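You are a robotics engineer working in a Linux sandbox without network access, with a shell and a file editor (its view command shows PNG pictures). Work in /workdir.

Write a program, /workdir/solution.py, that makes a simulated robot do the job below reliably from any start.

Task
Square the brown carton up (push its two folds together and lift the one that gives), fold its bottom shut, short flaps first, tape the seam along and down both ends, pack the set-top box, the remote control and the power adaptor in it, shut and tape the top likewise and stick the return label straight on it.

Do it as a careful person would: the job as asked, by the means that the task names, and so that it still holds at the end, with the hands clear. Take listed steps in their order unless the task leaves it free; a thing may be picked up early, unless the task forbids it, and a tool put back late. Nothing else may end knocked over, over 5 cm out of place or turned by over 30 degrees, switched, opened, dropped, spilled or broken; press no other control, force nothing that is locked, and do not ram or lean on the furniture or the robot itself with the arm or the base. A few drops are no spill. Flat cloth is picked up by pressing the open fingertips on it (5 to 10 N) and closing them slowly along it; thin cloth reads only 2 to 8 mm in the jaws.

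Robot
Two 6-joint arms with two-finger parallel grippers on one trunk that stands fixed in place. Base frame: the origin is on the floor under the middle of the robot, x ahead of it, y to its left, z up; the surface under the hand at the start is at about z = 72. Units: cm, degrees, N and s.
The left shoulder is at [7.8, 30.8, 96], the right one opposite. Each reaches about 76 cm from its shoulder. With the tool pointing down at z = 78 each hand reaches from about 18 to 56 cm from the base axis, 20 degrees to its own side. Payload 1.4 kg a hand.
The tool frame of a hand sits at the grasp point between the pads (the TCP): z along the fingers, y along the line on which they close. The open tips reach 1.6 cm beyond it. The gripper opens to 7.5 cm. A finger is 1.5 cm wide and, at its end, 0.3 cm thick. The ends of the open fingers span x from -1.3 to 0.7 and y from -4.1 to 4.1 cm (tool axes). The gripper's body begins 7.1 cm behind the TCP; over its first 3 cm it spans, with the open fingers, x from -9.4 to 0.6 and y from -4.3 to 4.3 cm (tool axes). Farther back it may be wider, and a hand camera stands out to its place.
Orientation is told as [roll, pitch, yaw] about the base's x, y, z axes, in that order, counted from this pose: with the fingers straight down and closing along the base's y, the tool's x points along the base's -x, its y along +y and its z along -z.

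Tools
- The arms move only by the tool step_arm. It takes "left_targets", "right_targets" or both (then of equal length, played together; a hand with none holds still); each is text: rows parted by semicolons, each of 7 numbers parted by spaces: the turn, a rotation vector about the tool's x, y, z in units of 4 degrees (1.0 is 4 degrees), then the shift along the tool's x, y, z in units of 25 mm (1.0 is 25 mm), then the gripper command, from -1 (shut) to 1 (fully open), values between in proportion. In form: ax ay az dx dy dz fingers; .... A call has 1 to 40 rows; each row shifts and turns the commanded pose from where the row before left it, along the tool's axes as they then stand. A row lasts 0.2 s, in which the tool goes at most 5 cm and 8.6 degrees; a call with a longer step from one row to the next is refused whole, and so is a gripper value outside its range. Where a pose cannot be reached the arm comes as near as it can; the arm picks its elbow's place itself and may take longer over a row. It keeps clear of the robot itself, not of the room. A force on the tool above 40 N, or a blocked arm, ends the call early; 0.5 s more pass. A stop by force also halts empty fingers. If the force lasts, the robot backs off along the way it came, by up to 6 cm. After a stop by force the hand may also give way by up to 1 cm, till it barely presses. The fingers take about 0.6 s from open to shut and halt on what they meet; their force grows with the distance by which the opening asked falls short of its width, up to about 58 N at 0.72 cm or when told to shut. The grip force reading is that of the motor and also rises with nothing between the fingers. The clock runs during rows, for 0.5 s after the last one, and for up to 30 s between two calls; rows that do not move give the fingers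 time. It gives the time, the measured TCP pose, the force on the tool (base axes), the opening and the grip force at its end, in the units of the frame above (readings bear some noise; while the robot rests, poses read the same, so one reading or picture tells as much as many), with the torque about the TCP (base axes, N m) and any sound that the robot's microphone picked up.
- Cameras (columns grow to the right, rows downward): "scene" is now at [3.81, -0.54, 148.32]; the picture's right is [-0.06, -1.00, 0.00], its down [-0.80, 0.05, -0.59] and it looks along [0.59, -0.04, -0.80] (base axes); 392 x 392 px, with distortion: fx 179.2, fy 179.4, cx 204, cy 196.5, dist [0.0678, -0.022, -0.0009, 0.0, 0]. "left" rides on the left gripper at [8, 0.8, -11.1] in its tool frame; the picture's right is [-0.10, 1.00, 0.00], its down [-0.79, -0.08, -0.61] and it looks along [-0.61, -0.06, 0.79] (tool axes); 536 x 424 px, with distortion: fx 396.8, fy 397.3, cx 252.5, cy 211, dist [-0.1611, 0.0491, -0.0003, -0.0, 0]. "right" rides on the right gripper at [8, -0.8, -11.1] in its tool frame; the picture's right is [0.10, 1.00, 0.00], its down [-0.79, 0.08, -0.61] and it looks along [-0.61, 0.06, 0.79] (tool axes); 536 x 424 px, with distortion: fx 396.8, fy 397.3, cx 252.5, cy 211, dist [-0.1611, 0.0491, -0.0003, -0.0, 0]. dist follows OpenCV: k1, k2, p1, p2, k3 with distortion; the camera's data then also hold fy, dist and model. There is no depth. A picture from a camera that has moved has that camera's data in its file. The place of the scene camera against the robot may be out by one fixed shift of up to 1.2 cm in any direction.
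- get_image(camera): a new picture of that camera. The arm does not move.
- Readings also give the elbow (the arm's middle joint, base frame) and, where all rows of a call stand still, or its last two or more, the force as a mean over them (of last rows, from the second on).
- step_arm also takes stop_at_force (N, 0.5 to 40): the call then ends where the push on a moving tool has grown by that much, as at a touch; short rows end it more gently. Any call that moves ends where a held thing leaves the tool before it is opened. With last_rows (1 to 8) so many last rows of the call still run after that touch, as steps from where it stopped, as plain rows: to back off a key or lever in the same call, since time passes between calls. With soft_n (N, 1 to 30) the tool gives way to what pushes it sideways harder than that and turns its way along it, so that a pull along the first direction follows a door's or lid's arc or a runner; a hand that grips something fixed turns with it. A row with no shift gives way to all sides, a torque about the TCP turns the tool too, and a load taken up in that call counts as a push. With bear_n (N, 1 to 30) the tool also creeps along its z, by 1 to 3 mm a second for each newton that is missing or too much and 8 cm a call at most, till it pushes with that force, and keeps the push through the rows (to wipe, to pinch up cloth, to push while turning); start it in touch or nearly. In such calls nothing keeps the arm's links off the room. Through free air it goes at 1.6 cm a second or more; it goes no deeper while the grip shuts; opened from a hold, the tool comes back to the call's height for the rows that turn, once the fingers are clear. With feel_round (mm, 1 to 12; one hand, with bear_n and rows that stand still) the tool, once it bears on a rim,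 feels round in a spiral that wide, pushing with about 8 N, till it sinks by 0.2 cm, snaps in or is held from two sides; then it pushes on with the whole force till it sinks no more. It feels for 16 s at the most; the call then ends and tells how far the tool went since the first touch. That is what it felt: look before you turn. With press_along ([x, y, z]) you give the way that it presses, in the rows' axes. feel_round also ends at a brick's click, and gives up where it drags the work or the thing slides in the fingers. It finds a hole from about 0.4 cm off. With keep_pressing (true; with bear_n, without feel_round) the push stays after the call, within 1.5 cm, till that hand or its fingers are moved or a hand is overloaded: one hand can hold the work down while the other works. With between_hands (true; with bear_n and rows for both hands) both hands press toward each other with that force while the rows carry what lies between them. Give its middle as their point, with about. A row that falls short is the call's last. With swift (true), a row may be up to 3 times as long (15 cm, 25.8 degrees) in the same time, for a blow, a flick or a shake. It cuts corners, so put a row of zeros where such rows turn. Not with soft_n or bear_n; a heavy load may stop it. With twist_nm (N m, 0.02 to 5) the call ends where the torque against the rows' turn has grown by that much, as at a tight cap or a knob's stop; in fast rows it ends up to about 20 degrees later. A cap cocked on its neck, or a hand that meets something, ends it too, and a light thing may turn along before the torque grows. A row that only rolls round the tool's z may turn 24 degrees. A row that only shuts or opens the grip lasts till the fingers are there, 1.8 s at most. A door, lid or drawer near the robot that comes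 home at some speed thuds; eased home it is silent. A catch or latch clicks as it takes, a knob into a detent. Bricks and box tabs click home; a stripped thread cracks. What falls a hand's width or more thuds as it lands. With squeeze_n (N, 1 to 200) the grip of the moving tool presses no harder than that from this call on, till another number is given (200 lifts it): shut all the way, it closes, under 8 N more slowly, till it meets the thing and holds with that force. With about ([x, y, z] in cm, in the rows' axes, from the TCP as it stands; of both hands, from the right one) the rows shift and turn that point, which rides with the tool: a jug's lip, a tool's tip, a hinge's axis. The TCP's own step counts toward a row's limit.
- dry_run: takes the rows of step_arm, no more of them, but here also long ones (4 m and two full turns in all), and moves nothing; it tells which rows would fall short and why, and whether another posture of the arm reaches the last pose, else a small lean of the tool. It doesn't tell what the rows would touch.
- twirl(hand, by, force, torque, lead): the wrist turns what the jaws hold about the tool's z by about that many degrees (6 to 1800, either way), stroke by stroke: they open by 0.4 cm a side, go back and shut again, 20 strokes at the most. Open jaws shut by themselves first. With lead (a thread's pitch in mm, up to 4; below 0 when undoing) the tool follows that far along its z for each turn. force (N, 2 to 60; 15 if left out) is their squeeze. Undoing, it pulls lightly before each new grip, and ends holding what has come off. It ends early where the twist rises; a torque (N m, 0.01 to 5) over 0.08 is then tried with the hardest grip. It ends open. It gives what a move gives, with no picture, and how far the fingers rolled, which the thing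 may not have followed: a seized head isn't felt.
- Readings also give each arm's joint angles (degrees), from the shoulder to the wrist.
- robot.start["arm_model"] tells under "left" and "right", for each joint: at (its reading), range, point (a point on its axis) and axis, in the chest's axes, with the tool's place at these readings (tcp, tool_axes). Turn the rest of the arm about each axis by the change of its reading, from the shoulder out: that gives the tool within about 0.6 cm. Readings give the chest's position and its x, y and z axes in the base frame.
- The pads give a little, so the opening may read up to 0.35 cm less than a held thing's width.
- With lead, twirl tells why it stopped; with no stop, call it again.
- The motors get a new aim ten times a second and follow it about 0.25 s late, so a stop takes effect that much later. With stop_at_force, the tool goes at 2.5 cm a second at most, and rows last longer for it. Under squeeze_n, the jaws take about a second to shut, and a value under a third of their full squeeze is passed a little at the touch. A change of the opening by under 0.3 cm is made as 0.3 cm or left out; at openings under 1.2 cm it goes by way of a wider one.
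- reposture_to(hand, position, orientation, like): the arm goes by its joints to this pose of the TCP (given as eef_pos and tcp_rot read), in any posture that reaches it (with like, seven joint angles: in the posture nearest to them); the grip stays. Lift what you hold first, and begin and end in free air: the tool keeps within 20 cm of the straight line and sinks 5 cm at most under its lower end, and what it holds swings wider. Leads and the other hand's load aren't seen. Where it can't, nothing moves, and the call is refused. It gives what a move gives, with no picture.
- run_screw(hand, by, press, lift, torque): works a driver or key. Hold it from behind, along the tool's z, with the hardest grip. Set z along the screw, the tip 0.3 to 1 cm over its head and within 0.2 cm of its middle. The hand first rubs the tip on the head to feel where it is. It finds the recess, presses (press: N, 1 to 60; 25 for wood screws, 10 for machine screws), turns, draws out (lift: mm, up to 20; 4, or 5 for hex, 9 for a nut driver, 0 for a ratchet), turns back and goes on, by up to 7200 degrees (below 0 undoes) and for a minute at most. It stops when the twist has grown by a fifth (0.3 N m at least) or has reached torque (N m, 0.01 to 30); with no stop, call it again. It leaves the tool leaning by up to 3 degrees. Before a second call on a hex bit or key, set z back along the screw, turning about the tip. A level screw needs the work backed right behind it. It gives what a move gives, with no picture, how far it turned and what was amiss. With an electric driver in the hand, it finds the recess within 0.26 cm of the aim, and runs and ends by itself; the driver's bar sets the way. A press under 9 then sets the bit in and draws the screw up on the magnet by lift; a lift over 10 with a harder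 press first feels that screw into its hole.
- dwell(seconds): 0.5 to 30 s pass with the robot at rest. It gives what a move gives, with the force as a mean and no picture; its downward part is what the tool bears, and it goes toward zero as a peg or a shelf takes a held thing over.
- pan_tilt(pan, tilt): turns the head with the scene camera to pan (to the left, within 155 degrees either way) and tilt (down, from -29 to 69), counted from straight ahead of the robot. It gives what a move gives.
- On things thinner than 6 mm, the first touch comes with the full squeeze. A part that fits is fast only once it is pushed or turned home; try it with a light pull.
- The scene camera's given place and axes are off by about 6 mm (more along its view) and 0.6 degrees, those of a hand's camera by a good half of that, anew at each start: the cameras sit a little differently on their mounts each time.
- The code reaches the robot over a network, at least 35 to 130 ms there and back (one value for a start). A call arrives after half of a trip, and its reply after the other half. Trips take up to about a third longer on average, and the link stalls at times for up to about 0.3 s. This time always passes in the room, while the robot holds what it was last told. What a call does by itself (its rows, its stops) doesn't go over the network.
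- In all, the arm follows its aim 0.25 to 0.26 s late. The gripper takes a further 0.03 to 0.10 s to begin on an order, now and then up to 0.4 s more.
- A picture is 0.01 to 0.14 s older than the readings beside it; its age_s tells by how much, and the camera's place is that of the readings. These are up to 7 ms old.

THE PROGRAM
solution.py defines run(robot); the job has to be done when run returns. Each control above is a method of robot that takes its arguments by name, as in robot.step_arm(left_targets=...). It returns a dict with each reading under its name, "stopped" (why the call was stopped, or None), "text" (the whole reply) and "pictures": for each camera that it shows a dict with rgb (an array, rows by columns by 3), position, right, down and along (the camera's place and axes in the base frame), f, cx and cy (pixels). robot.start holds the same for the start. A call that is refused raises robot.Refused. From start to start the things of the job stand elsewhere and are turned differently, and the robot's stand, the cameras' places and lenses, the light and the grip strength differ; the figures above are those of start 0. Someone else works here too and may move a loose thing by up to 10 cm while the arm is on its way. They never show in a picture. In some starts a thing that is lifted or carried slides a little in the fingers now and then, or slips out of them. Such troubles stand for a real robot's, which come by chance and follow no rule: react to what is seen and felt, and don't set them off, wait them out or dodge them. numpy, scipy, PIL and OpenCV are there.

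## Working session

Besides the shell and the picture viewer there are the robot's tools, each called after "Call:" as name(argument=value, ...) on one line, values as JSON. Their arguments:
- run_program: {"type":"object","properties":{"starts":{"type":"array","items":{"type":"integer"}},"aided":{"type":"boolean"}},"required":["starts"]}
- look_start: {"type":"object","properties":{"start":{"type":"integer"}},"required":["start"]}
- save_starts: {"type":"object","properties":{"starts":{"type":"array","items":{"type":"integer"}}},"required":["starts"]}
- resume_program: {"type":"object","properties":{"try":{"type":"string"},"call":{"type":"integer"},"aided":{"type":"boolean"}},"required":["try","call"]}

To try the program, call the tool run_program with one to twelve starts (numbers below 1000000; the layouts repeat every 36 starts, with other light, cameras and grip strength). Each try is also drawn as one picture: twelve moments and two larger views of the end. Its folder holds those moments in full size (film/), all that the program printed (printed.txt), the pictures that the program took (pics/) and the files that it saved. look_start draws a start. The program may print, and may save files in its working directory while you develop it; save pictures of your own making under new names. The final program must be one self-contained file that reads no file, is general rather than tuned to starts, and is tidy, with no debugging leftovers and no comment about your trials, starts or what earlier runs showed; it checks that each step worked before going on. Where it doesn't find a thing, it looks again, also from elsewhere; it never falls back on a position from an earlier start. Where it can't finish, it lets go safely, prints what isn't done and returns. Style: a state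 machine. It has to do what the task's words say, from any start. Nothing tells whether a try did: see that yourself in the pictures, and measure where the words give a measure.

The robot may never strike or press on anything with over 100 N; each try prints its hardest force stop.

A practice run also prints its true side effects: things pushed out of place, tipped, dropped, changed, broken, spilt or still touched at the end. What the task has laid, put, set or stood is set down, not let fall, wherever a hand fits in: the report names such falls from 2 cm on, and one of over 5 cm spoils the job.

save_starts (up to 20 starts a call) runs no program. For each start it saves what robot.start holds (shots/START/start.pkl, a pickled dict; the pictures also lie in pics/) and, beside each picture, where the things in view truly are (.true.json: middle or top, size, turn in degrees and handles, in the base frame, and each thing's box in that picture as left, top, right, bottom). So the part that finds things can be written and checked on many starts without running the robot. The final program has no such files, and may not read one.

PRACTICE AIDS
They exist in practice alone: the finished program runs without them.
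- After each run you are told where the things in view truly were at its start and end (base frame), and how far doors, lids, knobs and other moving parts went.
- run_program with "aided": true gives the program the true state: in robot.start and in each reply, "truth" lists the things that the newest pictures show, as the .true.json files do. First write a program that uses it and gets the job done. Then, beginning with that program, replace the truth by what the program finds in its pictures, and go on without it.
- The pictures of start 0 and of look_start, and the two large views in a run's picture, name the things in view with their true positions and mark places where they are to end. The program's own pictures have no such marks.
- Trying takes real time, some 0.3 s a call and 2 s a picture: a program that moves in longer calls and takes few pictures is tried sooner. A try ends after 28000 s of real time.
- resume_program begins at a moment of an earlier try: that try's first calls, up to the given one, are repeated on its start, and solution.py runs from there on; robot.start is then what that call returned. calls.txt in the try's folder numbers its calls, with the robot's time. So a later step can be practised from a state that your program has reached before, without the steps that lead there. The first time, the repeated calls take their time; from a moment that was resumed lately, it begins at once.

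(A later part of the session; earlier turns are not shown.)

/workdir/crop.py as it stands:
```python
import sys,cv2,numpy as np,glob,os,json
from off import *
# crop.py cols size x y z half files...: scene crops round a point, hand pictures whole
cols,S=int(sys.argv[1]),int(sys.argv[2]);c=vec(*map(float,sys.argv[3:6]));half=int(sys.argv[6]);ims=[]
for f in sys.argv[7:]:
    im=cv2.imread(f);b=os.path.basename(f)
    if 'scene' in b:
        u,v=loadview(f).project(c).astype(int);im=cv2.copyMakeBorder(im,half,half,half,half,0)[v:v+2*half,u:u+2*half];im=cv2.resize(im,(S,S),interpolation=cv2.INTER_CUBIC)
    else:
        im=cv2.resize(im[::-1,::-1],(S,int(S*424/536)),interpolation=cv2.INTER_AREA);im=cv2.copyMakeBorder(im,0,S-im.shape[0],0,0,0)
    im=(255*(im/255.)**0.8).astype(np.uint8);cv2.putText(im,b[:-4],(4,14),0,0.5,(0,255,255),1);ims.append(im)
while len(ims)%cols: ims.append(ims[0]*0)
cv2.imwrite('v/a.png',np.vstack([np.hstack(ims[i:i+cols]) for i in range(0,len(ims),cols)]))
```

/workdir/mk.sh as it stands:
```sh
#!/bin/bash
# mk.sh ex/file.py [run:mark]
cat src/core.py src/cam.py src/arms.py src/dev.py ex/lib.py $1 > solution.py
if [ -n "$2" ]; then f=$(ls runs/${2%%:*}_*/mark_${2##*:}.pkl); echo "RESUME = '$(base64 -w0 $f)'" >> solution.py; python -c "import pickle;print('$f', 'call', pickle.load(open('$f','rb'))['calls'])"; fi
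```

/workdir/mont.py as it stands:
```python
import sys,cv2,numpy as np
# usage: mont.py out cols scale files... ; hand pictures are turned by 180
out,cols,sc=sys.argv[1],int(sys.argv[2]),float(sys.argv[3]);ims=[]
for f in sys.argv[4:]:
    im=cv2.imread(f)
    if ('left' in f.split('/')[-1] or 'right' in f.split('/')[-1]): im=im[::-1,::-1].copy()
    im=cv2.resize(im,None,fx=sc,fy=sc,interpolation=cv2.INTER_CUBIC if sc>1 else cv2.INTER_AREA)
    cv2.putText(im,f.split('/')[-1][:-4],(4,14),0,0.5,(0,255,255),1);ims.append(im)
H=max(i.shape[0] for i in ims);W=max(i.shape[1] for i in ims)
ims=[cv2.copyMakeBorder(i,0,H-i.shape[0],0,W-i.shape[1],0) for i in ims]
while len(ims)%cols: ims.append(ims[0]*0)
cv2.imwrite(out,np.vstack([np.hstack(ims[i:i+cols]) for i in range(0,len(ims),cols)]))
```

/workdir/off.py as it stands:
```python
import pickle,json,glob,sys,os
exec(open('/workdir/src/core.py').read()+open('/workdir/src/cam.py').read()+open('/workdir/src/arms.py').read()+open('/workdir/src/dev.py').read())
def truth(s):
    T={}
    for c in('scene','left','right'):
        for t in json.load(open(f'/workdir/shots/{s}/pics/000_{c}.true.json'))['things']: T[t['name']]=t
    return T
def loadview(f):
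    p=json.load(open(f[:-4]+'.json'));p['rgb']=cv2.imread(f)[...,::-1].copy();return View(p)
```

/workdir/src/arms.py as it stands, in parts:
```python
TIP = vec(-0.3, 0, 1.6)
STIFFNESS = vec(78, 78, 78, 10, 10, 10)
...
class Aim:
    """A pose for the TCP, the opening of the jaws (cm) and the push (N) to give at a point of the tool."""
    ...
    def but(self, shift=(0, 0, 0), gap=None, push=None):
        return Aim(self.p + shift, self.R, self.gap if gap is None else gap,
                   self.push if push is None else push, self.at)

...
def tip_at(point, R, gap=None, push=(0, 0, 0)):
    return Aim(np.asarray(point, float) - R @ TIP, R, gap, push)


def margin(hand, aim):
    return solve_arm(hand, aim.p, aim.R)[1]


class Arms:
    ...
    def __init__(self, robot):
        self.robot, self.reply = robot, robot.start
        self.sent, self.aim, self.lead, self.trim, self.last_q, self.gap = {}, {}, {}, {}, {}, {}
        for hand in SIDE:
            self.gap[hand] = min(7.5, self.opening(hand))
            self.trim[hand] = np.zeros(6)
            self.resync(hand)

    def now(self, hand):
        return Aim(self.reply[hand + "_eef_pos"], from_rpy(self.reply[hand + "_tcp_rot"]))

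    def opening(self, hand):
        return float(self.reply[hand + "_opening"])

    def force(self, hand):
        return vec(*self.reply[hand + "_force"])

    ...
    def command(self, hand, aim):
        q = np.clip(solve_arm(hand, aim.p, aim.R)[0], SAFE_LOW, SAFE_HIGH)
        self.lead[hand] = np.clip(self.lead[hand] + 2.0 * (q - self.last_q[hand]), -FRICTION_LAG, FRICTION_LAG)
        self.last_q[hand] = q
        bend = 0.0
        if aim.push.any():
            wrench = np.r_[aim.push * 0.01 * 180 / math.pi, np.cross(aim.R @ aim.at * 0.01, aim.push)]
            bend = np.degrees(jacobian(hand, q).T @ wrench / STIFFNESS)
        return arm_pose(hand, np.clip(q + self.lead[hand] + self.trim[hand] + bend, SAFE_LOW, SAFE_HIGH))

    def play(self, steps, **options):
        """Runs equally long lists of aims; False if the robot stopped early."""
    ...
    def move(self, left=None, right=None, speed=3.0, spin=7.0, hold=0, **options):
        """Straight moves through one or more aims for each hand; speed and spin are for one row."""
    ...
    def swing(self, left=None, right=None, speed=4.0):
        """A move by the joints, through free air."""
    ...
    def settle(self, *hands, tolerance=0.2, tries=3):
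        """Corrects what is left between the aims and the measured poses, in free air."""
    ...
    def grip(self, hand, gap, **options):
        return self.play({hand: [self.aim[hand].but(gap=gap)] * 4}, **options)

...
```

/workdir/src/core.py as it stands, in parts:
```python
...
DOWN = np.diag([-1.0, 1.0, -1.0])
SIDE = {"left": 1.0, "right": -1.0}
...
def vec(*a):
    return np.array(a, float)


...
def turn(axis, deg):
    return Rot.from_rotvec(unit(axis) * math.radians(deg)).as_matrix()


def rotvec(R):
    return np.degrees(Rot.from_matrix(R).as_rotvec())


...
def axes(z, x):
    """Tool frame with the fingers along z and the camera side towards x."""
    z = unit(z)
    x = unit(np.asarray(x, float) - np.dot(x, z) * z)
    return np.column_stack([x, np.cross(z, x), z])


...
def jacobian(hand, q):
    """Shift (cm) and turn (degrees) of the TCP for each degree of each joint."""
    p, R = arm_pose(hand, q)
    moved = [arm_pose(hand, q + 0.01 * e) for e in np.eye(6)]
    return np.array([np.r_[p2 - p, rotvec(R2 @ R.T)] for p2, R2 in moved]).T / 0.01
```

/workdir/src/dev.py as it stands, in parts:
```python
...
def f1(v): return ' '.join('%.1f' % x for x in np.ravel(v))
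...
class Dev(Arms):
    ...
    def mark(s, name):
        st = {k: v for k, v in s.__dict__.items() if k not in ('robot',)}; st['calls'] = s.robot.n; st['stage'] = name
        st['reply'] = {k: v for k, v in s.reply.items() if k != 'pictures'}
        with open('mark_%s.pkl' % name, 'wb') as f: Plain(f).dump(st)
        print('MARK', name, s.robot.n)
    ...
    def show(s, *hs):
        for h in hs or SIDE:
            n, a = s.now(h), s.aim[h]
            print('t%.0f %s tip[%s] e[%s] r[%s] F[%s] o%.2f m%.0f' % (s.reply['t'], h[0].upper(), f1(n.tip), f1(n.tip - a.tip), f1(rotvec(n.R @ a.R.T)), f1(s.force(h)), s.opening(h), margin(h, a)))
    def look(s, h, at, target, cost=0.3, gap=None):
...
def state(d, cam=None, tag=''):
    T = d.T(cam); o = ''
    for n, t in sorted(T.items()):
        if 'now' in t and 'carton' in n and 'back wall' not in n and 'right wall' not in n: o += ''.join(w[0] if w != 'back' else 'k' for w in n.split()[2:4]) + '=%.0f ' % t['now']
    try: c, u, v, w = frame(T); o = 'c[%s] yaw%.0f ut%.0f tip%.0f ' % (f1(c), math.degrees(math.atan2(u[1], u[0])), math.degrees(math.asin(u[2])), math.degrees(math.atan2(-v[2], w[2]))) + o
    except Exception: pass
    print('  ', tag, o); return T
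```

View /workdir/runs/025_start14/film.png

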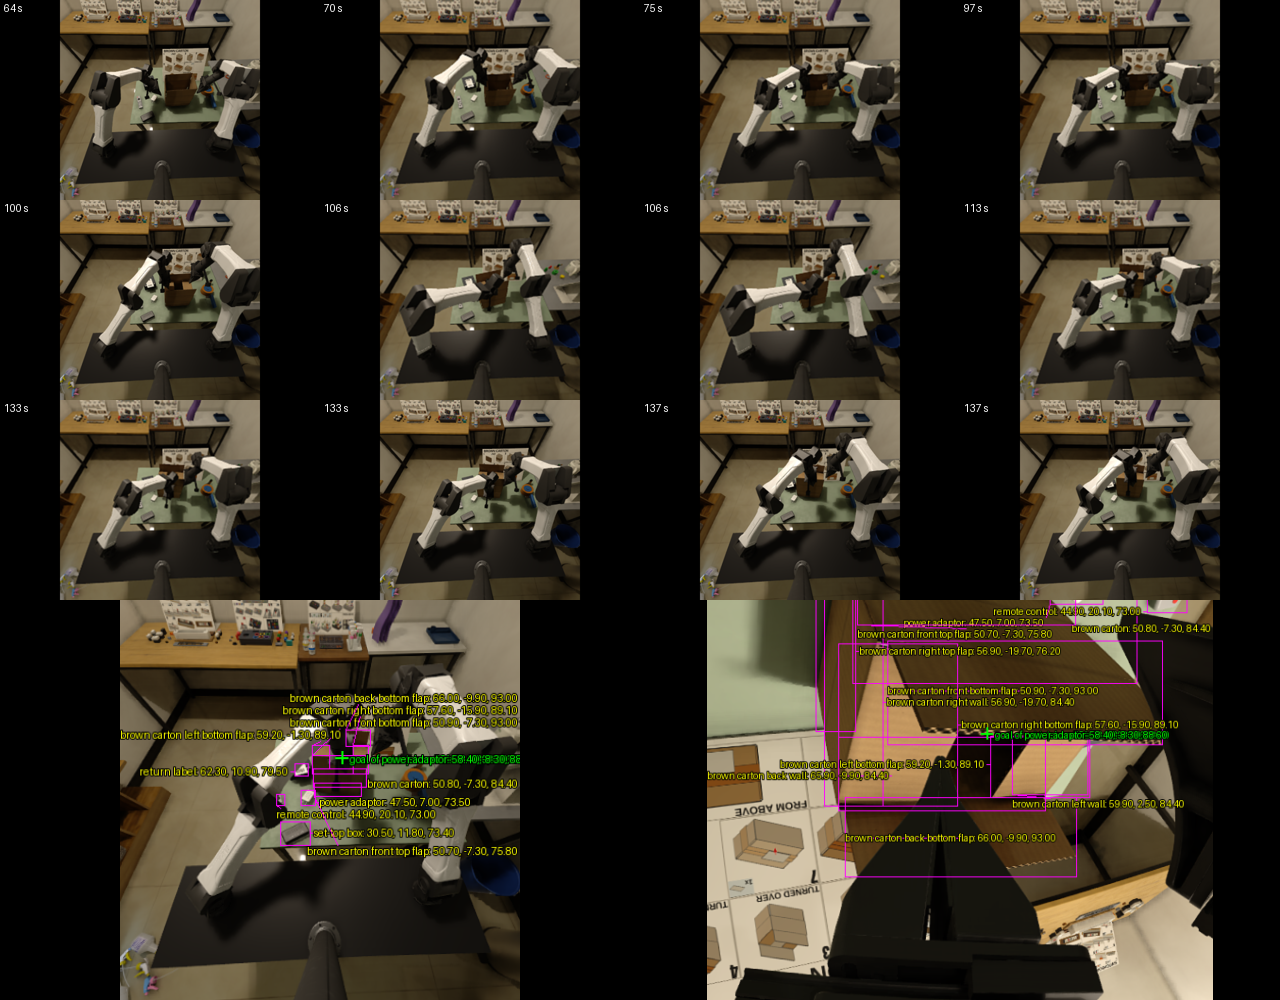

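```bash
cd /workdir; python -c "
from off import *
for n,t in truth(14).items(): print({k:v for k,v in t.items() if k!='box'})
"; ls v
```

```text
{'name': 'brown carton', 'centre': [41.0, -13.4, 72.2], 'size': [22.0, 9.6, 0.4], 'yaw': -88.0, 'tilt': 0, 'foot_top_z': [72.0, 72.3]}
{'name': 'set-top box', 'centre': [30.5, 11.8, 73.4], 'size': [11.0, 5.6, 2.8], 'yaw': 117.0, 'tilt': 0, 'foot_top_z': [72.0, 74.8]}
{'name': 'brown carton inside', 'top': [36.8, -13.5, 79.8], 'size': [20.8, 13.8], 'yaw': -88.0}
{'name': 'remote control', 'centre': [44.9, 20.1, 73.0], 'size': [13.5, 3.8, 2.0], 'yaw': 17.0, 'tilt': 0, 'foot_top_z': [72.0, 74.0]}
{'name': 'power adaptor', 'centre': [47.5, 6.9, 73.5], 'size': [7.9, 4.2, 3.0], 'yaw': 150.0, 'tilt': 0, 'foot_top_z': [72.0, 75.0]}
{'name': 'return label', 'centre': [62.3, 10.9, 79.5], 'size': [6.0, 10.0, 0.0], 'yaw': -73.0, 'tilt': 0, 'foot_top_z': [79.4, 79.6]}
{'name': 'brown carton front bottom flap', 'centre': [32.3, -13.7, 72.2], 'handles': [[29.2, -10.3, 72.2]], 'moves': 'turns', 'axis': [-0.04, 1.0, 0.0], 'pivot': [36.2, -13.6, 72.2], 'now': 0.0, 'shut_open': [90.0, 0.0]}
{'name': 'brown carton left bottom flap', 'centre': [32.6, -10.2, 72.8], 'handles': [[29.7, -12.7, 72.9]], 'moves': 'turns', 'axis': [0.04, -1.0, 0.03], 'pivot': [36.4, -10.0, 72.8], 'now': 0.0, 'shut_open': [90.0, 0.0]}
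{'name': 'brown carton left wall', 'centre': [40.8, -9.9, 72.8], 'moves': 'turns', 'axis': [-1.0, -0.04, 0.0], 'pivot': [41.1, -17.4, 72.9], 'now': 2.0, 'shut_open': [90.0, 0.0]}
{'name': 'brown carton back bottom flap', 'centre': [32.9, -28.7, 73.1], 'handles': [[30.1, -32.4, 73.1]], 'moves': 'turns', 'axis': [0.04, -1.0, 0.0], 'pivot': [36.8, -28.5, 73.1], 'now': 0.0, 'shut_open': [90.0, 0.0]}
{'name': 'brown carton back wall', 'centre': [41.6, -28.4, 73.1], 'moves': 'turns', 'axis': [-1.0, -0.04, 0.0], 'pivot': [42.0, -39.3, 72.9], 'now': 178.0, 'shut_open': [90.0, 0.0]}
{'name': 'brown carton front top flap', 'centre': [49.6, -13.0, 72.2], 'handles': [[52.6, -12.9, 72.2]], 'moves': 'turns', 'axis': [0.04, -1.0, 0.0], 'pivot': [45.8, -13.2, 72.2], 'now': 0.0, 'shut_open': [90.0, 0.0]}
{'name': 'brown carton left top flap', 'centre': [49.1, -9.5, 72.8], 'handles': [[52.0, -9.4, 72.8]], 'moves': 'turns', 'axis': [-0.04, 1.0, -0.03], 'pivot': [45.3, -9.7, 72.8], 'now': 0.0, 'shut_open': [90.0, 0.0]}
{'name': 'brown carton back top flap', 'centre': [50.2, -28.0, 73.1], 'handles': [[53.2, -27.9, 73.1]], 'moves': 'turns', 'axis': [-0.04, 1.0, 0.0], 'pivot': [46.4, -28.2, 73.1], 'now': 0.0, 'shut_open': [90.0, 0.0]}
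{'name': 'blue tape gun', 'centre': [51.7, -46.1, 74.9], 'size': [30.7, 12.5, 5.8], 'yaw': -2.0, 'tilt': 0, 'foot_top_z': [72.0, 77.8], 'handles': [[42.3, -47.5, 74.9]]}
{'name': 'label feeder', 'centre': [65.4, 11.8, 75.7], 'size': [12.0, 11.8, 7.5], 'yaw': -73.0, 'tilt': 0, 'foot_top_z': [72.0, 79.5]}
a.png
b.png
c.png
m.png
s0.png
```

```bash
cd /workdir; cat g1.py | head -50; cat ex/e1.py ex/e2.py | head -60; ls runs/004_start4/pics runs/005_start4/pics runs/006_start4/pics | grep png | tr '\n' ' '; cat r2.py
```

```text
from off import *
ims=[]
a=turn(Z,10)@X;b=turn(Z,10)@Y
for f,z in(('004',77.2),('006',77.2),('004',72.2)):
    v=loadview(f'runs/006_start4/pics/{f}_right.png');st=0.03
    o=vec(53.4,-46.8,z)-18*a+8*b
    im=v.plane(o,a,-b,(37,15),st)[...,::-1].copy()
    im=np.clip(im*1.5,0,255).astype(np.uint8)
    for i in range(-18,19,2):
        for j in range(-6,9,2):
            cv2.circle(im,(int((i+18)/st),int((8-j)/st)),2 if (i%10 or j) else 4,(0,0,255),-1)
    ims.append(im)
cv2.imwrite('v/a.png',np.vstack(ims))
def run(robot):
    d = Dev(robot)
    d.go(left=(vec(30, 35, 97), DOWN), right=(vec(30, -35, 97), DOWN))
    for at, tg in [((50, -47, 112), (57, -47, 74)), ((58, -44, 100), (68, -44, 74)), ((56, -58, 93), (68, -40, 79)),
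                   ((56, -28, 93), (68, -48, 79)), ((62, -25, 86), (69, -48, 81)), ((60, -62, 88), (68, -40, 81)), ((40, -48, 100), (50, -48, 74))]:
        d.jgo(right=d.look('right', vec(*at), vec(*tg), 0.2))
        d.pic('right')
def run(robot):
    d = Dev(robot)
    d.jgo(right=(vec(40, -15, 90), DOWN, -1), left=d.look('left', vec(43, 22, 103), vec(43, -15, 112), 0.1))
    print(list(d.last.keys())[-6:])
    d.pic('left'); print(d.pose('right'))
    d.jgo(right=(vec(43, -15, 90), turn(Z, 90) @ DOWN, -1))
    d.pic('left'); print(d.pose('right'))
    d.jgo(right=(vec(43, -15, 90), turn(Z, 90) @ DOWN, 1))
    d.pic('left'); d.pic('right')
    d.go(right=(None, None, -1), hold=4); d.pic('right')
000_left.png 000_right.png 000_scene.png 005_scene.png 007_right.png 009_right.png 012_right.png 014_right.png 015_left.png 017_right.png 018_left.png 000_left.png 000_right.png 000_scene.png 003_right.png 006_right.png 008_right.png 009_left.png 011_right.png 012_left.png 015_right.png 016_left.png 018_right.png 000_left.png 000_right.png 000_scene.png 004_right.png 006_right.png 008_right.png 011_right.png 013_right.png 016_right.png 018_right.png from off import *
print('clamp: margins for p=-45..75')
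for xc,yc in((42,-5),(42,-15),(42,-25),(48,-15),(48,-25),(36,-20)):
  for tilt in (30,45):
    o=''
    for h,s in(('left',1),('right',-1)):
        o+=' | '+h[0]
        for p,z in((-45,84.4),(-30,84.4),(-20,84.4),(-10,84.4),(-30,79.5),(-20,79.5),(20,87),(45,87),(60,79.5),(75,84.4)):
            R=turn(Y,-p)@turn(X,-s*tilt)@DOWN
            o+=' %3.0f'%margin(h,tip_at((xc,yc+s*11,z),R))
    print(xc,yc,tilt,o)
print('flap grip')
for xc,yc in((42,-5),(42,-15),(42,-25),(48,-15),(48,-25),(54,-20)):
  for h in SIDE:
    for j in (90,-90):
        o=''
        for p,pt in((90,(-9,87)),(70,(-7,93)),(45,(-1,98)),(20,(5,97)),(0,(7.5,93.5))):
            R=turn(Y,-p)@turn(Z,j)@DOWN
            o+=' %3.0f'%margin(h,Aim((xc+pt[0],yc,pt[1]),R))
        print(xc,yc,h,j,o)
```

```bash
cd /workdir; python mont.py v/a.png 3 1.0 runs/006_start4/pics/00[468]_right.png runs/006_start4/pics/01[136]_right.png; cat r1.py
```

```text
from off import *
# gun frame: origin roller centre, a,b,c
def tool_in_gun(al,flip,ga=-19.5):
    z=-Z*math.cos(math.radians(al))+X*math.sin(math.radians(al))
    return vec(ga,3.4,-0.5),axes(z,X if flip else -X)
def gunpose(p,t,th):
    ma=Z*math.cos(math.radians(th))+t*math.sin(math.radians(th));a=-ma
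    b=-(t*math.cos(math.radians(th))-Z*math.sin(math.radians(th)))
    return p,np.column_stack([a,b,np.cross(a,b)])
def path(c,t,h,th0=-20):
    return [(c-12.2*t+Z*(h-5),th0),(c-12.2*t+Z*h,th0),(c-10*t+Z*(h+1.2),th0+20),(c+Z*(h+1.2),40),(c+11*t+Z*(h+1.2),55),(c+12.2*t+Z*(h-5),60),(c+12.2*t+Z*(h-5),15)]
for h in (89.4,82):
  for flip in(0,1):
    print('h',h,'flip',flip,'   psi:',list(range(0,360,30)))
    for al in(-20,0,20,35,50):
        pg,Rg=tool_in_gun(al,flip);o=[]
        for psi in range(0,360,30):
            t=turn(Z,psi)@X;ms=[]
            for c in(vec(42,-12,0),vec(50,-15,0),vec(50,-26,0)):
                m=99
                for p,th in path(c,t,h):
                    P,G=gunpose(p,t,th);m=min(m,solve_arm('right',P+G@pg,G@Rg)[1])
                ms.append(m)
            o.append('/'.join('%3d'%m if m>-15 else '  .' for m in ms))
        print('%3d'%al,' '.join(o))
```

View /workdir/v/a.png

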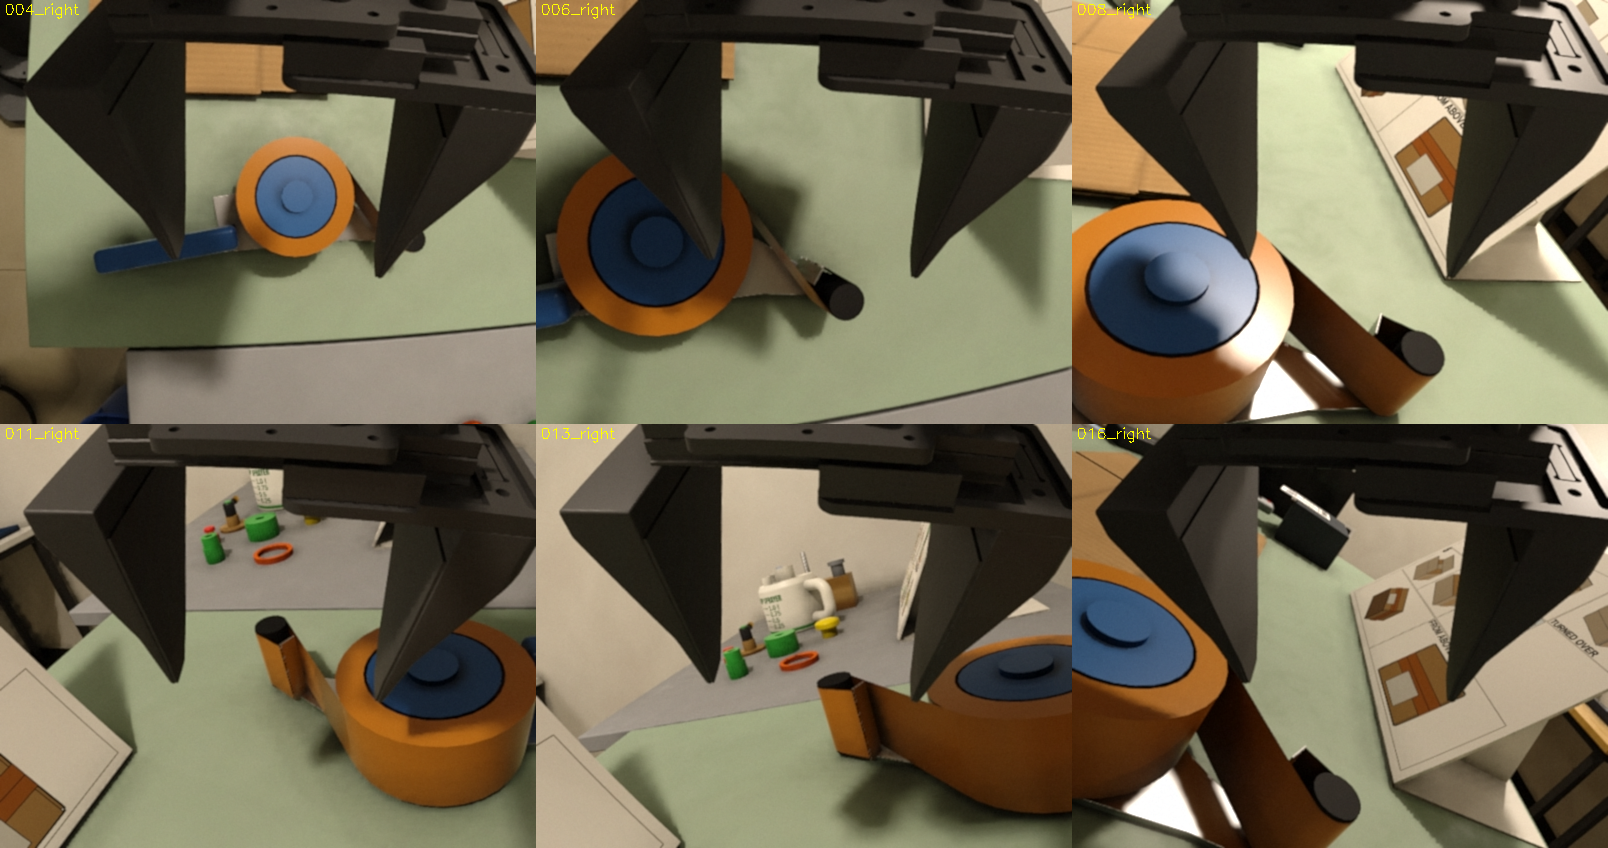

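```bash
cd /workdir; cat >> ex/lib.py <<'EOF'
ROLLER = vec(14.15, -5.1, 0)
def gun_grip(P, yaw, flip, ga=-5.0, dz=-0.3, gap=None):
    G = turn(Z, yaw)
    return Aim(vec(P[0], P[1], 74.9) + G @ vec(ga, -1.7, dz), G @ axes(-Z, X if flip else -X), gap)
def gun_aim(p, t, th, push=(0, 0, 0), ga=-5.0, dz=-0.3):
    th = math.radians(th); a = -(Z * math.cos(th) + t * math.sin(th)); b = -(t * math.cos(th) - Z * math.sin(th))
    G = np.column_stack([a, b, np.cross(a, b)]); R = G @ axes(-Z, X); o = G @ (vec(ga, -1.7, dz) - ROLLER)
    return Aim(p + o, R, None, push, at=-R.T @ o)
def gunstate(d, cam=None, tag=''):
    T = d.T(cam); n = d.now('right'); a = d.aim['right']; r = n.p + n.R @ a.at; o = ''
    if 'blue tape gun' in T:
        g = T['blue tape gun']; o = 'inhand c[%s] h[%s]' % (f1(n.R.T @ (g['centre'] - n.p)), f1(n.R.T @ (g['handles'][0] - n.p)) if 'handles' in g else '')
    print(tag, 'rol[%s] e[%s] r[%s] F[%s] o%.2f m%.0f' % (f1(r), f1(r - a.p - a.R @ a.at), f1(rotvec(n.R @ a.R.T)), f1(d.force('right')), d.opening('right'), margin('right', a)), o, [t for k, t in T.items() if 'tape' in k and 'gun' not in k])
    return T
def park(d, to=(47, -52), yaw=50):
    g = d.T('scene')['blue tape gun']
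    a = gun_grip(g['centre'], g['yaw'], 0, gap=6)
    d.swing(right=a.but(10 * Z)); d.settle('right'); d.move(right=a, speed=2); d.settle('right'); d.grip('right', 0); d.show('right')
    b = gun_grip(to, yaw, 0)
    d.move(right=[a.but(5 * Z, gap=0), b.but(5 * Z)], speed=2); gunstate(d, 'right'); d.move(right=b, speed=1); d.grip('right', 6); d.move(right=b.but(10 * Z))
def takegun(d):
    g = d.T('scene')['blue tape gun']; print(g)
    a = gun_grip(g['centre'], g['yaw'], 1, gap=6); print('m', margin('right', a))
    d.swing(right=a.but(10 * Z)); d.settle('right'); d.move(right=a, speed=2); d.settle('right'); d.grip('right', 0); d.show('right')
    d.move(right=a.but(14 * Z, gap=0), speed=2); gunstate(d, 'scene')
EOF
cat > ex/g1.py <<'EOF'
def run(robot):
    d = Dev(robot)
    d.swing(Aim((30, 35, 97), DOWN), Aim((30, -35, 97), DOWN))
    park(d, (47, -53), 42); takegun(d); d.mark('gun')
    p = vec(48, -33, 74.5)
    d.swing(right=gun_aim(p + 8 * Z, Y, 0)); d.settle('right'); gunstate(d, 'scene')
    d.swing(left=d.look('left', (52, -2, 86), (48, -30, 78), gap=0)); gunstate(d, 'left')
    d.mark('over')
EOF
./mk.sh ex/g1.py; python - <<'EOF'
from off import *
exec(open('ex/lib.py').read())
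print(margin('right',gun_grip((47,-53),42,1)), margin('right',gun_grip((47,-53),42,0)))
for th in (-40,-20,0,20,40,60): print(th,[round(margin('right',gun_aim(vec(x,y,74.5),Y,th))) for x in (42,48,54) for y in (-33,-20,-5)])
EOF
```

```text
20.99632398499898 30.6505579339984
-40 [-13, -32, -32, -4, -16, -17, 5, -4, -5]
-20 [-5, -14, -6, 2, -3, 2, 10, 6, 10]
0 [2, 2, 10, 7, 7, 15, 13, 13, 21]
20 [-1, 4, 17, 5, 9, 21, 12, 16, 27]
40 [-13, 1, 20, -3, 8, 25, 6, 15, 32]
60 [-23, -2, 22, -12, 5, 28, -1, 12, 34]
```

Call:
run_program(starts=[14], aided=true)

```text
start 14: the program ran to its end; ended at 44 s after 31 calls; force stops 0; side effects: rt gun is still touched; picture: runs/026_start14/film.png
truly, at the start (base frame, cm): brown carton middle [41.0, -13.4, 72.2], turned -88.0 degrees; set-top box middle [30.5, 11.8, 73.4], turned 117.0 degrees; brown carton inside top [36.8, -13.5, 79.8], turned -88.0 degrees; remote control middle [44.9, 20.1, 73.0], turned 17.0 degrees; power adaptor middle [47.5, 6.9, 73.5], turned 150.0 degrees; return label middle [62.3, 10.9, 79.5], turned -73.0 degrees; brown carton front bottom flap middle [32.3, -13.7, 72.2], turned to 0.0 degrees (shut 90.0, open 0.0); brown carton left bottom flap middle [32.6, -10.2, 72.8], turned to 0.0 degrees (shut 90.0, open 0.0); brown carton left wall middle [40.8, -9.9, 72.8], turned to 2.0 degrees (shut 90.0, open 0.0); brown carton back bottom flap middle [32.9, -28.7, 73.1], turned to 0.0 degrees (shut 90.0, open 0.0); brown carton back wall middle [41.6, -28.4, 73.1], turned to 178.0 degrees (shut 90.0, open 0.0); brown carton front top flap middle [49.6, -13.0, 72.2], turned to 0.0 degrees (shut 90.0, open 0.0); brown carton left top flap middle [49.1, -9.5, 72.8], turned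 to 0.0 degrees (shut 90.0, open 0.0); brown carton back top flap middle [50.2, -28.0, 73.1], turned to 0.0 degrees (shut 90.0, open 0.0); blue tape gun middle [51.7, -46.1, 74.9], turned -2.0 degrees; label feeder middle [65.4, 11.8, 75.7], turned -73.0 degrees
truly, at the end (base frame, cm): set-top box middle [30.5, 11.8, 73.4], turned 117.0 degrees; brown carton inside top [36.8, -13.5, 79.8], turned -88.0 degrees; power adaptor middle [47.5, 6.9, 73.5], turned 150.0 degrees; return label middle [62.3, 10.9, 79.5], turned -73.0 degrees; blue tape gun middle [47.6, -37.9, 95.9], turned 134.0 degrees; brown carton front top flap middle [49.6, -13.0, 72.2], turned to 0.0 degrees (shut 90.0, open 0.0); brown carton left top flap middle [49.1, -9.5, 72.8], turned to 0.0 degrees (shut 90.0, open 0.0); brown carton left wall middle [40.8, -9.9, 72.8], turned to 2.0 degrees (shut 90.0, open 0.0); brown carton back top flap middle [50.2, -28.0, 73.1], turned to 0.0 degrees (shut 90.0, open 0.0); brown carton back wall middle [41.6, -28.4, 73.1], turned to 178.0 degrees (shut 90.0, open 0.0); brown carton left bottom flap middle [32.6, -10.2, 72.8], turned to 0.0 degrees (shut 90.0, open 0.0); brown carton front bottom flap middle [32.3, -13.7, 72.2], turned to 0.0 degrees (shut 90.0, open 0.0); brown carton back bottom flap middle [32.9, -28.7, 73.1], turned to 0.0 degrees (shut 90.0, open 0.0); carton leaflet middle [79.7, -23.5, 85.3], turned -90.0 degrees; label feeder middle [65.4, 11.8, 75.7], turned -73.0 degrees
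truly, parts that move: brown carton front bottom flap turns from 90 (shut) to 0 (open) degrees: 0 at the start, 0 to 0 on the way, 0 at the end; brown carton left bottom flap turns from 90 (shut) to 0 (open) degrees: 0 at the start, 0 to 0 on the way, 0 at the end; brown carton left wall turns from 90 (shut) to 0 (open) degrees: 2 at the start, 2 to 2 on the way, 2 at the end; brown carton back bottom flap turns from 90 (shut) to 0 (open) degrees: 0 at the start, 0 to 0 on the way, 0 at the end; brown carton back wall turns from 90 (shut) to 0 (open) degrees: 178 at the start, 178 to 178 on the way, 178 at the end; brown carton front top flap turns from 90 (shut) to 0 (open) degrees: 0 at the start, 0 to 0 on the way, 0 at the end; brown carton left top flap turns from 90 (shut) to 0 (open) degrees: 0 at the start, 0 to 0 on the way, 0 at the end; brown carton back top flap turns from 90 (shut) to 0 (open) degrees: 0 at the start, 0 to 0 on the way, 0 at the end
t10 R tip[46.9 -47.5 72.6] e[-0.1 0.2 -0.4] r[0.2 0.2 -0.9] F[-3.0 0.3 12.3] o2.22 m31
 rol[43.8 -57.3 73.9] e[-0.8 0.1 -4.1] r[-0.0 2.4 -0.2] F[7.5 -4.1 -5.8] o2.18 m27 inhand c[-6.9 1.7 -0.3] h[2.5 0.3 -0.2] []
{'name': 'blue tape gun', 'centre': [48.4, -51.8, 74.9], 'size': [30.7, 12.5, 5.8], 'yaw': 40.0, 'tilt': 0, 'foot_top_z': [72.0, 77.8], 'handles': [[42.3, -59.1, 74.9]]}
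m 16.766447670321014
t31 R tip[45.4 -56.4 72.9] e[-0.0 0.1 -0.1] r[-0.1 0.2 -0.1] F[-5.5 3.9 1.7] o2.18 m17
 rol[44.7 -56.5 85.0] e[-0.8 0.0 -2.0] r[-0.1 3.2 -0.3] F[-1.8 1.0 -7.5] o2.18 m15 inhand c[5.0 -1.6 -0.2] h[-4.4 -0.0 -0.2] []
MARK gun 24
 rol[47.6 -32.9 82.1] e[-0.4 0.1 -0.4] r[0.2 0.9 -0.1] F[-0.2 -0.1 -9.3] o2.18 m26 inhand c[5.5 -1.5 -0.6] h[-3.9 -0.2 -0.4] []
 rol[47.7 -32.9 82.2] e[-0.3 0.1 -0.3] r[0.2 0.8 -0.1] F[-0.7 -0.4 -6.9] o2.18 m26 inhand c[5.4 -1.5 -0.6] h[-4.0 -0.2 -0.4] []
MARK over 31
```

```bash
cd /workdir; ls runs/026_start14/pics | grep png | tr '\n' ' '; python crop.py 3 536 48 -35 82 70 $(ls runs/026_start14/pics/*.png | tail -3)
```

```text
000_left.png 000_right.png 000_scene.png 002_scene.png 013_right.png 018_scene.png 029_scene.png 035_scene.png 037_left.png 
```

View /workdir/v/a.png

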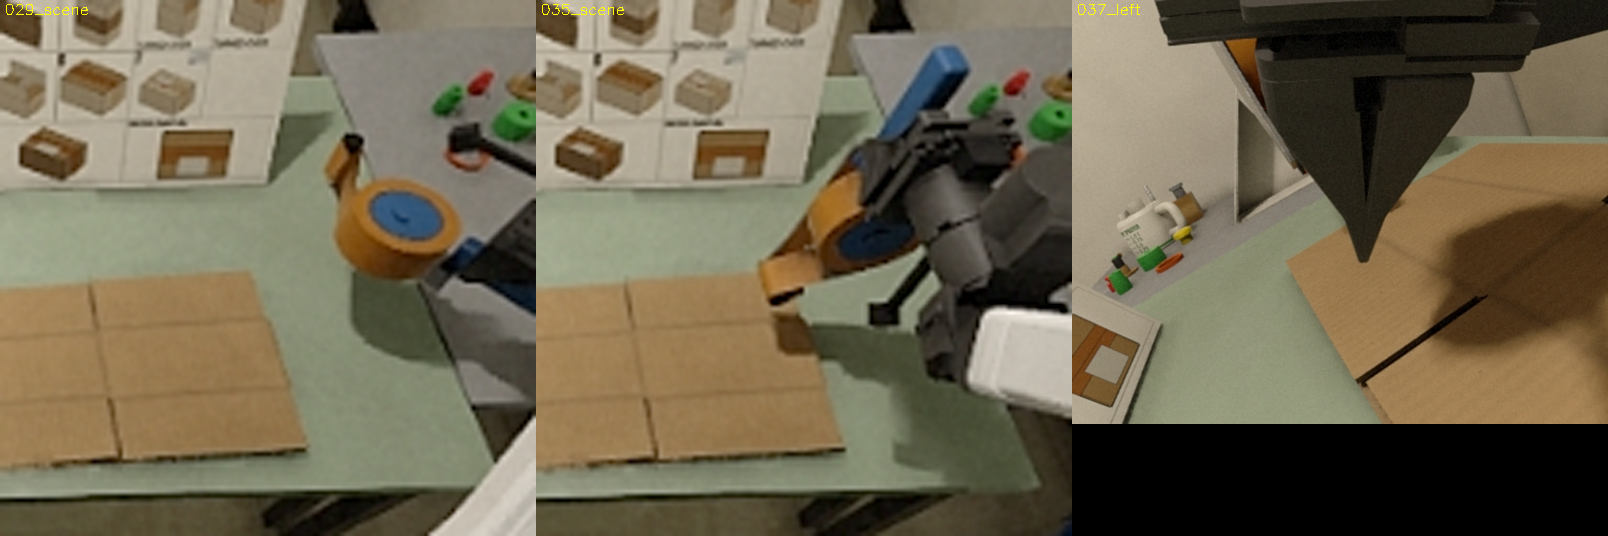

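```bash
cd /workdir; python - <<'EOF'
import re
s=open('src/arms.py').read()
s=s.replace("""        bend = 0.0
        if aim.push.any():
            wrench = np.r_[aim.push * 0.01 * 180 / math.pi, np.cross(aim.R @ aim.at * 0.01, aim.push)]
            bend = np.degrees(jacobian(hand, q).T @ wrench / STIFFNESS)
""","""        bend = 0.0
        if aim.push.any() or hand in self.load:
            weight, middle = self.load.get(hand, (0.0, TIP))
            torque = np.cross(aim.R @ aim.at, aim.push) + np.cross(aim.R @ middle, weight * Z)
            wrench = 0.01 * np.r_[np.degrees(aim.push + weight * Z), torque]
            bend = np.degrees(jacobian(hand, q).T @ wrench / STIFFNESS)
""")
s=s.replace("""        for hand in SIDE:
            self.gap[hand] = min""","""        self.load = {}
        for hand in SIDE:
            self.gap[hand] = min""")
open('src/arms.py','w').write(s)
EOF
cat > ex/g2.py <<'EOF'
def run(robot):
    d = Dev(robot)
    d.load['right'] = (5.0, vec(6.5, -1.8, 0)); d.trim['right'] *= 0
    p = vec(45, -33, 74.5)
    R = turn(Z, -75) @ turn(Y, -30) @ DOWN
    l = tip_at((41, -5, 73.2), R, 7.5)
    d.move(l.but(4 * Z), gun_aim(p + 5 * Z, Y, 0)); gunstate(d, 'left')
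    d.move(l.but(push=-12 * Z), speed=1); d.show('left')
    d.settle('right')
    for z, F in ((1, 0), (0, 2), (0, 5), (0, 8)):
        d.move(right=gun_aim(p + z * Z, Y, 0, push=-F * Z), speed=1); gunstate(d, None, F)
    gunstate(d, 'left'); d.mark('tack')
    for s in (1, 2, 4, 6, 8, 10, 12, 14):
        d.move(right=gun_aim(p + s * Y, Y, 0, push=-8 * Z), speed=0.7); gunstate(d, 'left' if s in (6, 14) else None, s)
    state(d, 'scene'); d.mark('drawn')
    d.move(right=gun_aim(p + 14 * Y + 4 * Z, Y, 0), speed=0.7); gunstate(d, 'left'); state(d, 'scene')
    print(d.reply['text'])
EOF
./mk.sh ex/g2.py 026:over
```

```text
runs/026_start14/mark_over.pkl call 31
```

Call:
resume_program(try="026_start14", call=31, aided=true)

```text
start 14: the program ran to its end; ended at 64 s after 24 calls; force stops 0; side effects: rt carton left bottom is still touched; rt gun is still touched; picture: runs/027_start14/film.png
truly, at the start (base frame, cm): brown carton middle [41.0, -13.4, 72.2], turned -88.0 degrees; set-top box middle [30.5, 11.8, 73.4], turned 117.0 degrees; brown carton inside top [36.8, -13.5, 79.8], turned -88.0 degrees; remote control middle [44.9, 20.1, 73.0], turned 17.0 degrees; power adaptor middle [47.5, 6.9, 73.5], turned 150.0 degrees; return label middle [62.3, 10.9, 79.5], turned -73.0 degrees; brown carton front bottom flap middle [32.3, -13.7, 72.2], turned to 0.0 degrees (shut 90.0, open 0.0); brown carton left bottom flap middle [32.6, -10.2, 72.8], turned to 0.0 degrees (shut 90.0, open 0.0); brown carton left wall middle [40.8, -9.9, 72.8], turned to 2.0 degrees (shut 90.0, open 0.0); brown carton back bottom flap middle [32.9, -28.7, 73.1], turned to 0.0 degrees (shut 90.0, open 0.0); brown carton back wall middle [41.6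, -28.4, 73.1], turned to 178.0 degrees (shut 90.0, open 0.0); brown carton front top flap middle [49.6, -13.0, 72.2], turned to 0.0 degrees (shut 90.0, open 0.0); brown carton left top flap middle [49.1, -9.5, 72.8], turned to 0.0 degrees (shut 90.0, open 0.0); brown carton back top flap middle [50.2, -28.0, 73.1], turned to 0.0 degrees (shut 90.0, open 0.0); blue tape gun middle [51.7, -46.1, 74.9], turned -2.0 degrees; label feeder middle [65.4, 11.8, 75.7], turned -73.0 degrees
truly, at the end (base frame, cm): brown carton middle [41.0, -13.4, 72.2], turned -88.0 degrees; set-top box middle [30.5, 11.8, 73.4], turned 117.0 degrees; brown carton inside top [36.8, -13.6, 79.8], turned -88.0 degrees; remote control middle [44.9, 20.1, 73.0], turned 17.0 degrees; power adaptor middle [47.5, 6.9, 73.5], turned 150.0 degrees; return label middle [62.3, 10.9, 79.5], turned -73.0 degrees; blue tape gun middle [44.6, -24.2, 92.2], turned 141.0 degrees; brown carton left wall middle [40.9, -9.9, 72.8], turned to 2.0 degrees (shut 90.0, open 0.0); brown carton left bottom flap middle [32.6, -10.2, 72.8], turned to 0.3 degrees (shut 90.0, open 0.0); brown carton left top flap middle [49.1, -9.6, 72.8], turned to 0.0 degrees (shut 90.0, open 0.0); brown carton front bottom flap middle [32.4, -13.7, 72.2], turned to 0.0 degrees (shut 90.0, open 0.0); brown carton front top flap middle [49.6, -13.1, 72.2], turned to 0.1 degrees (shut 90.0, open 0.0); brown carton back wall middle [41.6, -28.4, 73.1], turned to 178.0 degrees (shut 90.0, open 0.0); brown carton back top flap middle [50.2, -28.0, 73.1], turned to 0.0 degrees (shut 90.0, open 0.0); brown carton back bottom flap middle [32.9, -28.7, 73.1], turned to 0.0 degrees (shut 90.0, open 0.0); label feeder middle [65.4, 11.8,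 75.7], turned -73.0 degrees
truly, parts that move: brown carton front bottom flap turns from 90 (shut) to 0 (open) degrees: 0 at the start, 0 to 0 on the way, 0 at the end; brown carton left bottom flap turns from 90 (shut) to 0 (open) degrees: 0 at the start, 0 to 0.3 on the way, 0.3 at the end; brown carton left wall turns from 90 (shut) to 0 (open) degrees: 2 at the start, 2 to 2 on the way, 2 at the end; brown carton back bottom flap turns from 90 (shut) to 0 (open) degrees: 0 at the start, 0 to 0 on the way, 0 at the end; brown carton back wall turns from 90 (shut) to 0 (open) degrees: 178 at the start, 178 to 178 on the way, 178 at the end; brown carton front top flap turns from 90 (shut) to 0 (open) degrees: 0 at the start, 0 to 0.1 on the way, 0.1 at the end; brown carton left top flap turns from 90 (shut) to 0 (open) degrees: 0 at the start, 0 to 0 on the way, 0 at the end; brown carton back top flap turns from 90 (shut) to 0 (open) degrees: 0 at the start, 0 to 0 on the way, 0 at the end
6] h[-4.3 -0.0 -0.4] []
5 rol[44.9 -32.9 74.3] e[-0.1 0.1 -0.2] r[0.4 0.3 0.1] F[0.2 -0.9 3.5] o2.18 m4 inhand c[5.0 -1.4 -0.5] h[-4.3 0.0 -0.4] []
8 rol[44.8 -32.8 74.2] e[-0.2 0.2 -0.3] r[0.4 0.3 0.2] F[1.7 -1.9 4.2] o2.18 m4 inhand c[4.9 -1.5 -0.4] h[-4.4 -0.1 -0.4] []
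 rol[44.8 -32.8 74.2] e[-0.2 0.2 -0.3] r[0.4 0.3 0.2] F[1.7 -1.9 4.2] o2.18 m4 inhand c[4.9 -1.5 -0.4] h[-4.4 -0.1 -0.4] []
MARK tack 41
1 rol[45.0 -32.2 74.2] e[-0.0 -0.2 -0.3] r[0.4 0.3 -0.9] F[1.8 -1.7 0.6] o2.18 m4 inhand c[5.0 -1.6 -0.5] h[-4.4 -0.3 -0.4] []
2 rol[44.9 -31.3 74.3] e[-0.1 -0.3 -0.2] r[0.1 0.3 -0.7] F[3.0 -2.3 1.0] o2.18 m4 inhand c[5.0 -1.6 -0.6] h[-4.4 -0.2 -0.4] []
4 rol[44.8 -29.3 74.3] e[-0.2 -0.3 -0.2] r[0.2 0.4 -0.9] F[2.1 -2.4 1.4] o2.18 m3 inhand c[5.0 -1.6 -0.5] h[-4.4 -0.3 -0.3] []
6 rol[44.8 -27.4 74.3] e[-0.2 -0.4 -0.2] r[-0.0 0.3 -0.7] F[3.2 -2.6 0.8] o2.18 m3 inhand c[5.0 -1.7 -0.5] h[-4.4 -0.3 -0.4] []
8 rol[44.8 -25.5 74.2] e[-0.2 -0.5 -0.3] r[-0.2 0.3 -1.1] F[1.0 -0.8 2.6] o2.18 m3 inhand c[4.9 -1.7 -0.5] h[-4.5 -0.3 -0.4] []
10 rol[45.0 -23.5 74.3] e[-0.0 -0.5 -0.2] r[-0.3 0.4 -0.7] F[-2.8 -1.5 5.3] o2.18 m3 inhand c[4.9 -1.8 -0.5] h[-4.5 -0.3 -0.4] []
12 rol[45.0 -21.4 74.2] e[0.0 -0.4 -0.3] r[-0.3 0.4 -0.9] F[-2.9 -2.6 5.1] o2.18 m4 inhand c[4.9 -1.9 -0.6] h[-4.5 -0.3 -0.4] []
14 rol[45.0 -19.5 74.2] e[0.0 -0.5 -0.3] r[-0.3 0.3 -0.8] F[-2.7 -3.4 5.8] o2.18 m4 inhand c[4.9 -1.9 -0.5] h[-4.5 -0.4 -0.4] []
    c[41.3 -20.7 72.8] yaw-88 ut0 tip0 kb=0 kt=0 fb=0 ft=0 lb=0 lt=0 lw=2 
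MARK drawn 52
 rol[45.0 -19.0 78.4] e[-0.0 -0.0 -0.1] r[0.1 0.2 -0.2] F[-0.9 -0.2 -10.2] o2.18 m17 inhand c[5.3 -1.8 -0.7] h[-4.1 -0.2 -0.4] []
    c[41.3 -20.7 72.8] yaw-88 ut0 tip0 kb=0 kt=0 fb=0 ft=0 lb=0 lt=0 lw=2 
t: 64.0
left_eef_pos: [38.99, -2.21, 74.15]
left_tcp_rot: [-2.8, -25.1, -73.0]
left_force: [-5.8, 2.2, 20.6]
left_ft_torque: [0.21, -0.49, 0.07]
left_opening: 7.45
left_finger_force: 0.0
left_joint angles: [41.5, 47.8, 0.0, 94.6, 17.2, 74.7, -29.4]
left_elbow: [22.19, 15.69, 113.69]
right_eef_pos: [45.33, -22.46, 97.54]
right_tcp_rot: [29.5, -89.8, -29.7]
right_force: [-0.9, -0.2, -10.2]
right_ft_torque: [0.1, -0.14, -0.05]
right_opening: 2.18
right_finger_force: 56.3
right_joint angles: [18.4, -0.7, 0.0, 158.4, -67.5, 108.6, 0.2]
right_elbow: [7.58, -29.52, 122.41]
right joints allow a turn about the tool's z of: [80.0, -90.0]
chest position: [-0.02, 0.0, 96.0]
chest axes: [[1.0, 0.0, 0.0003], [0.0, 1.0, 0.0], [-0.0003, 0.0, 1.0]]
head pan, tilt: [-1.9, 59.9]
```

```bash
cd /workdir; ls runs/027_start14/pics | grep png | tr '\n' ' '; python crop.py 3 536 45 -25 78 50 $(ls runs/027_start14/pics/*.png | tail -6)
```

```text
039_left.png 041_left.png 050_left.png 056_left.png 062_left.png 063_scene.png 065_left.png 066_scene.png 
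```

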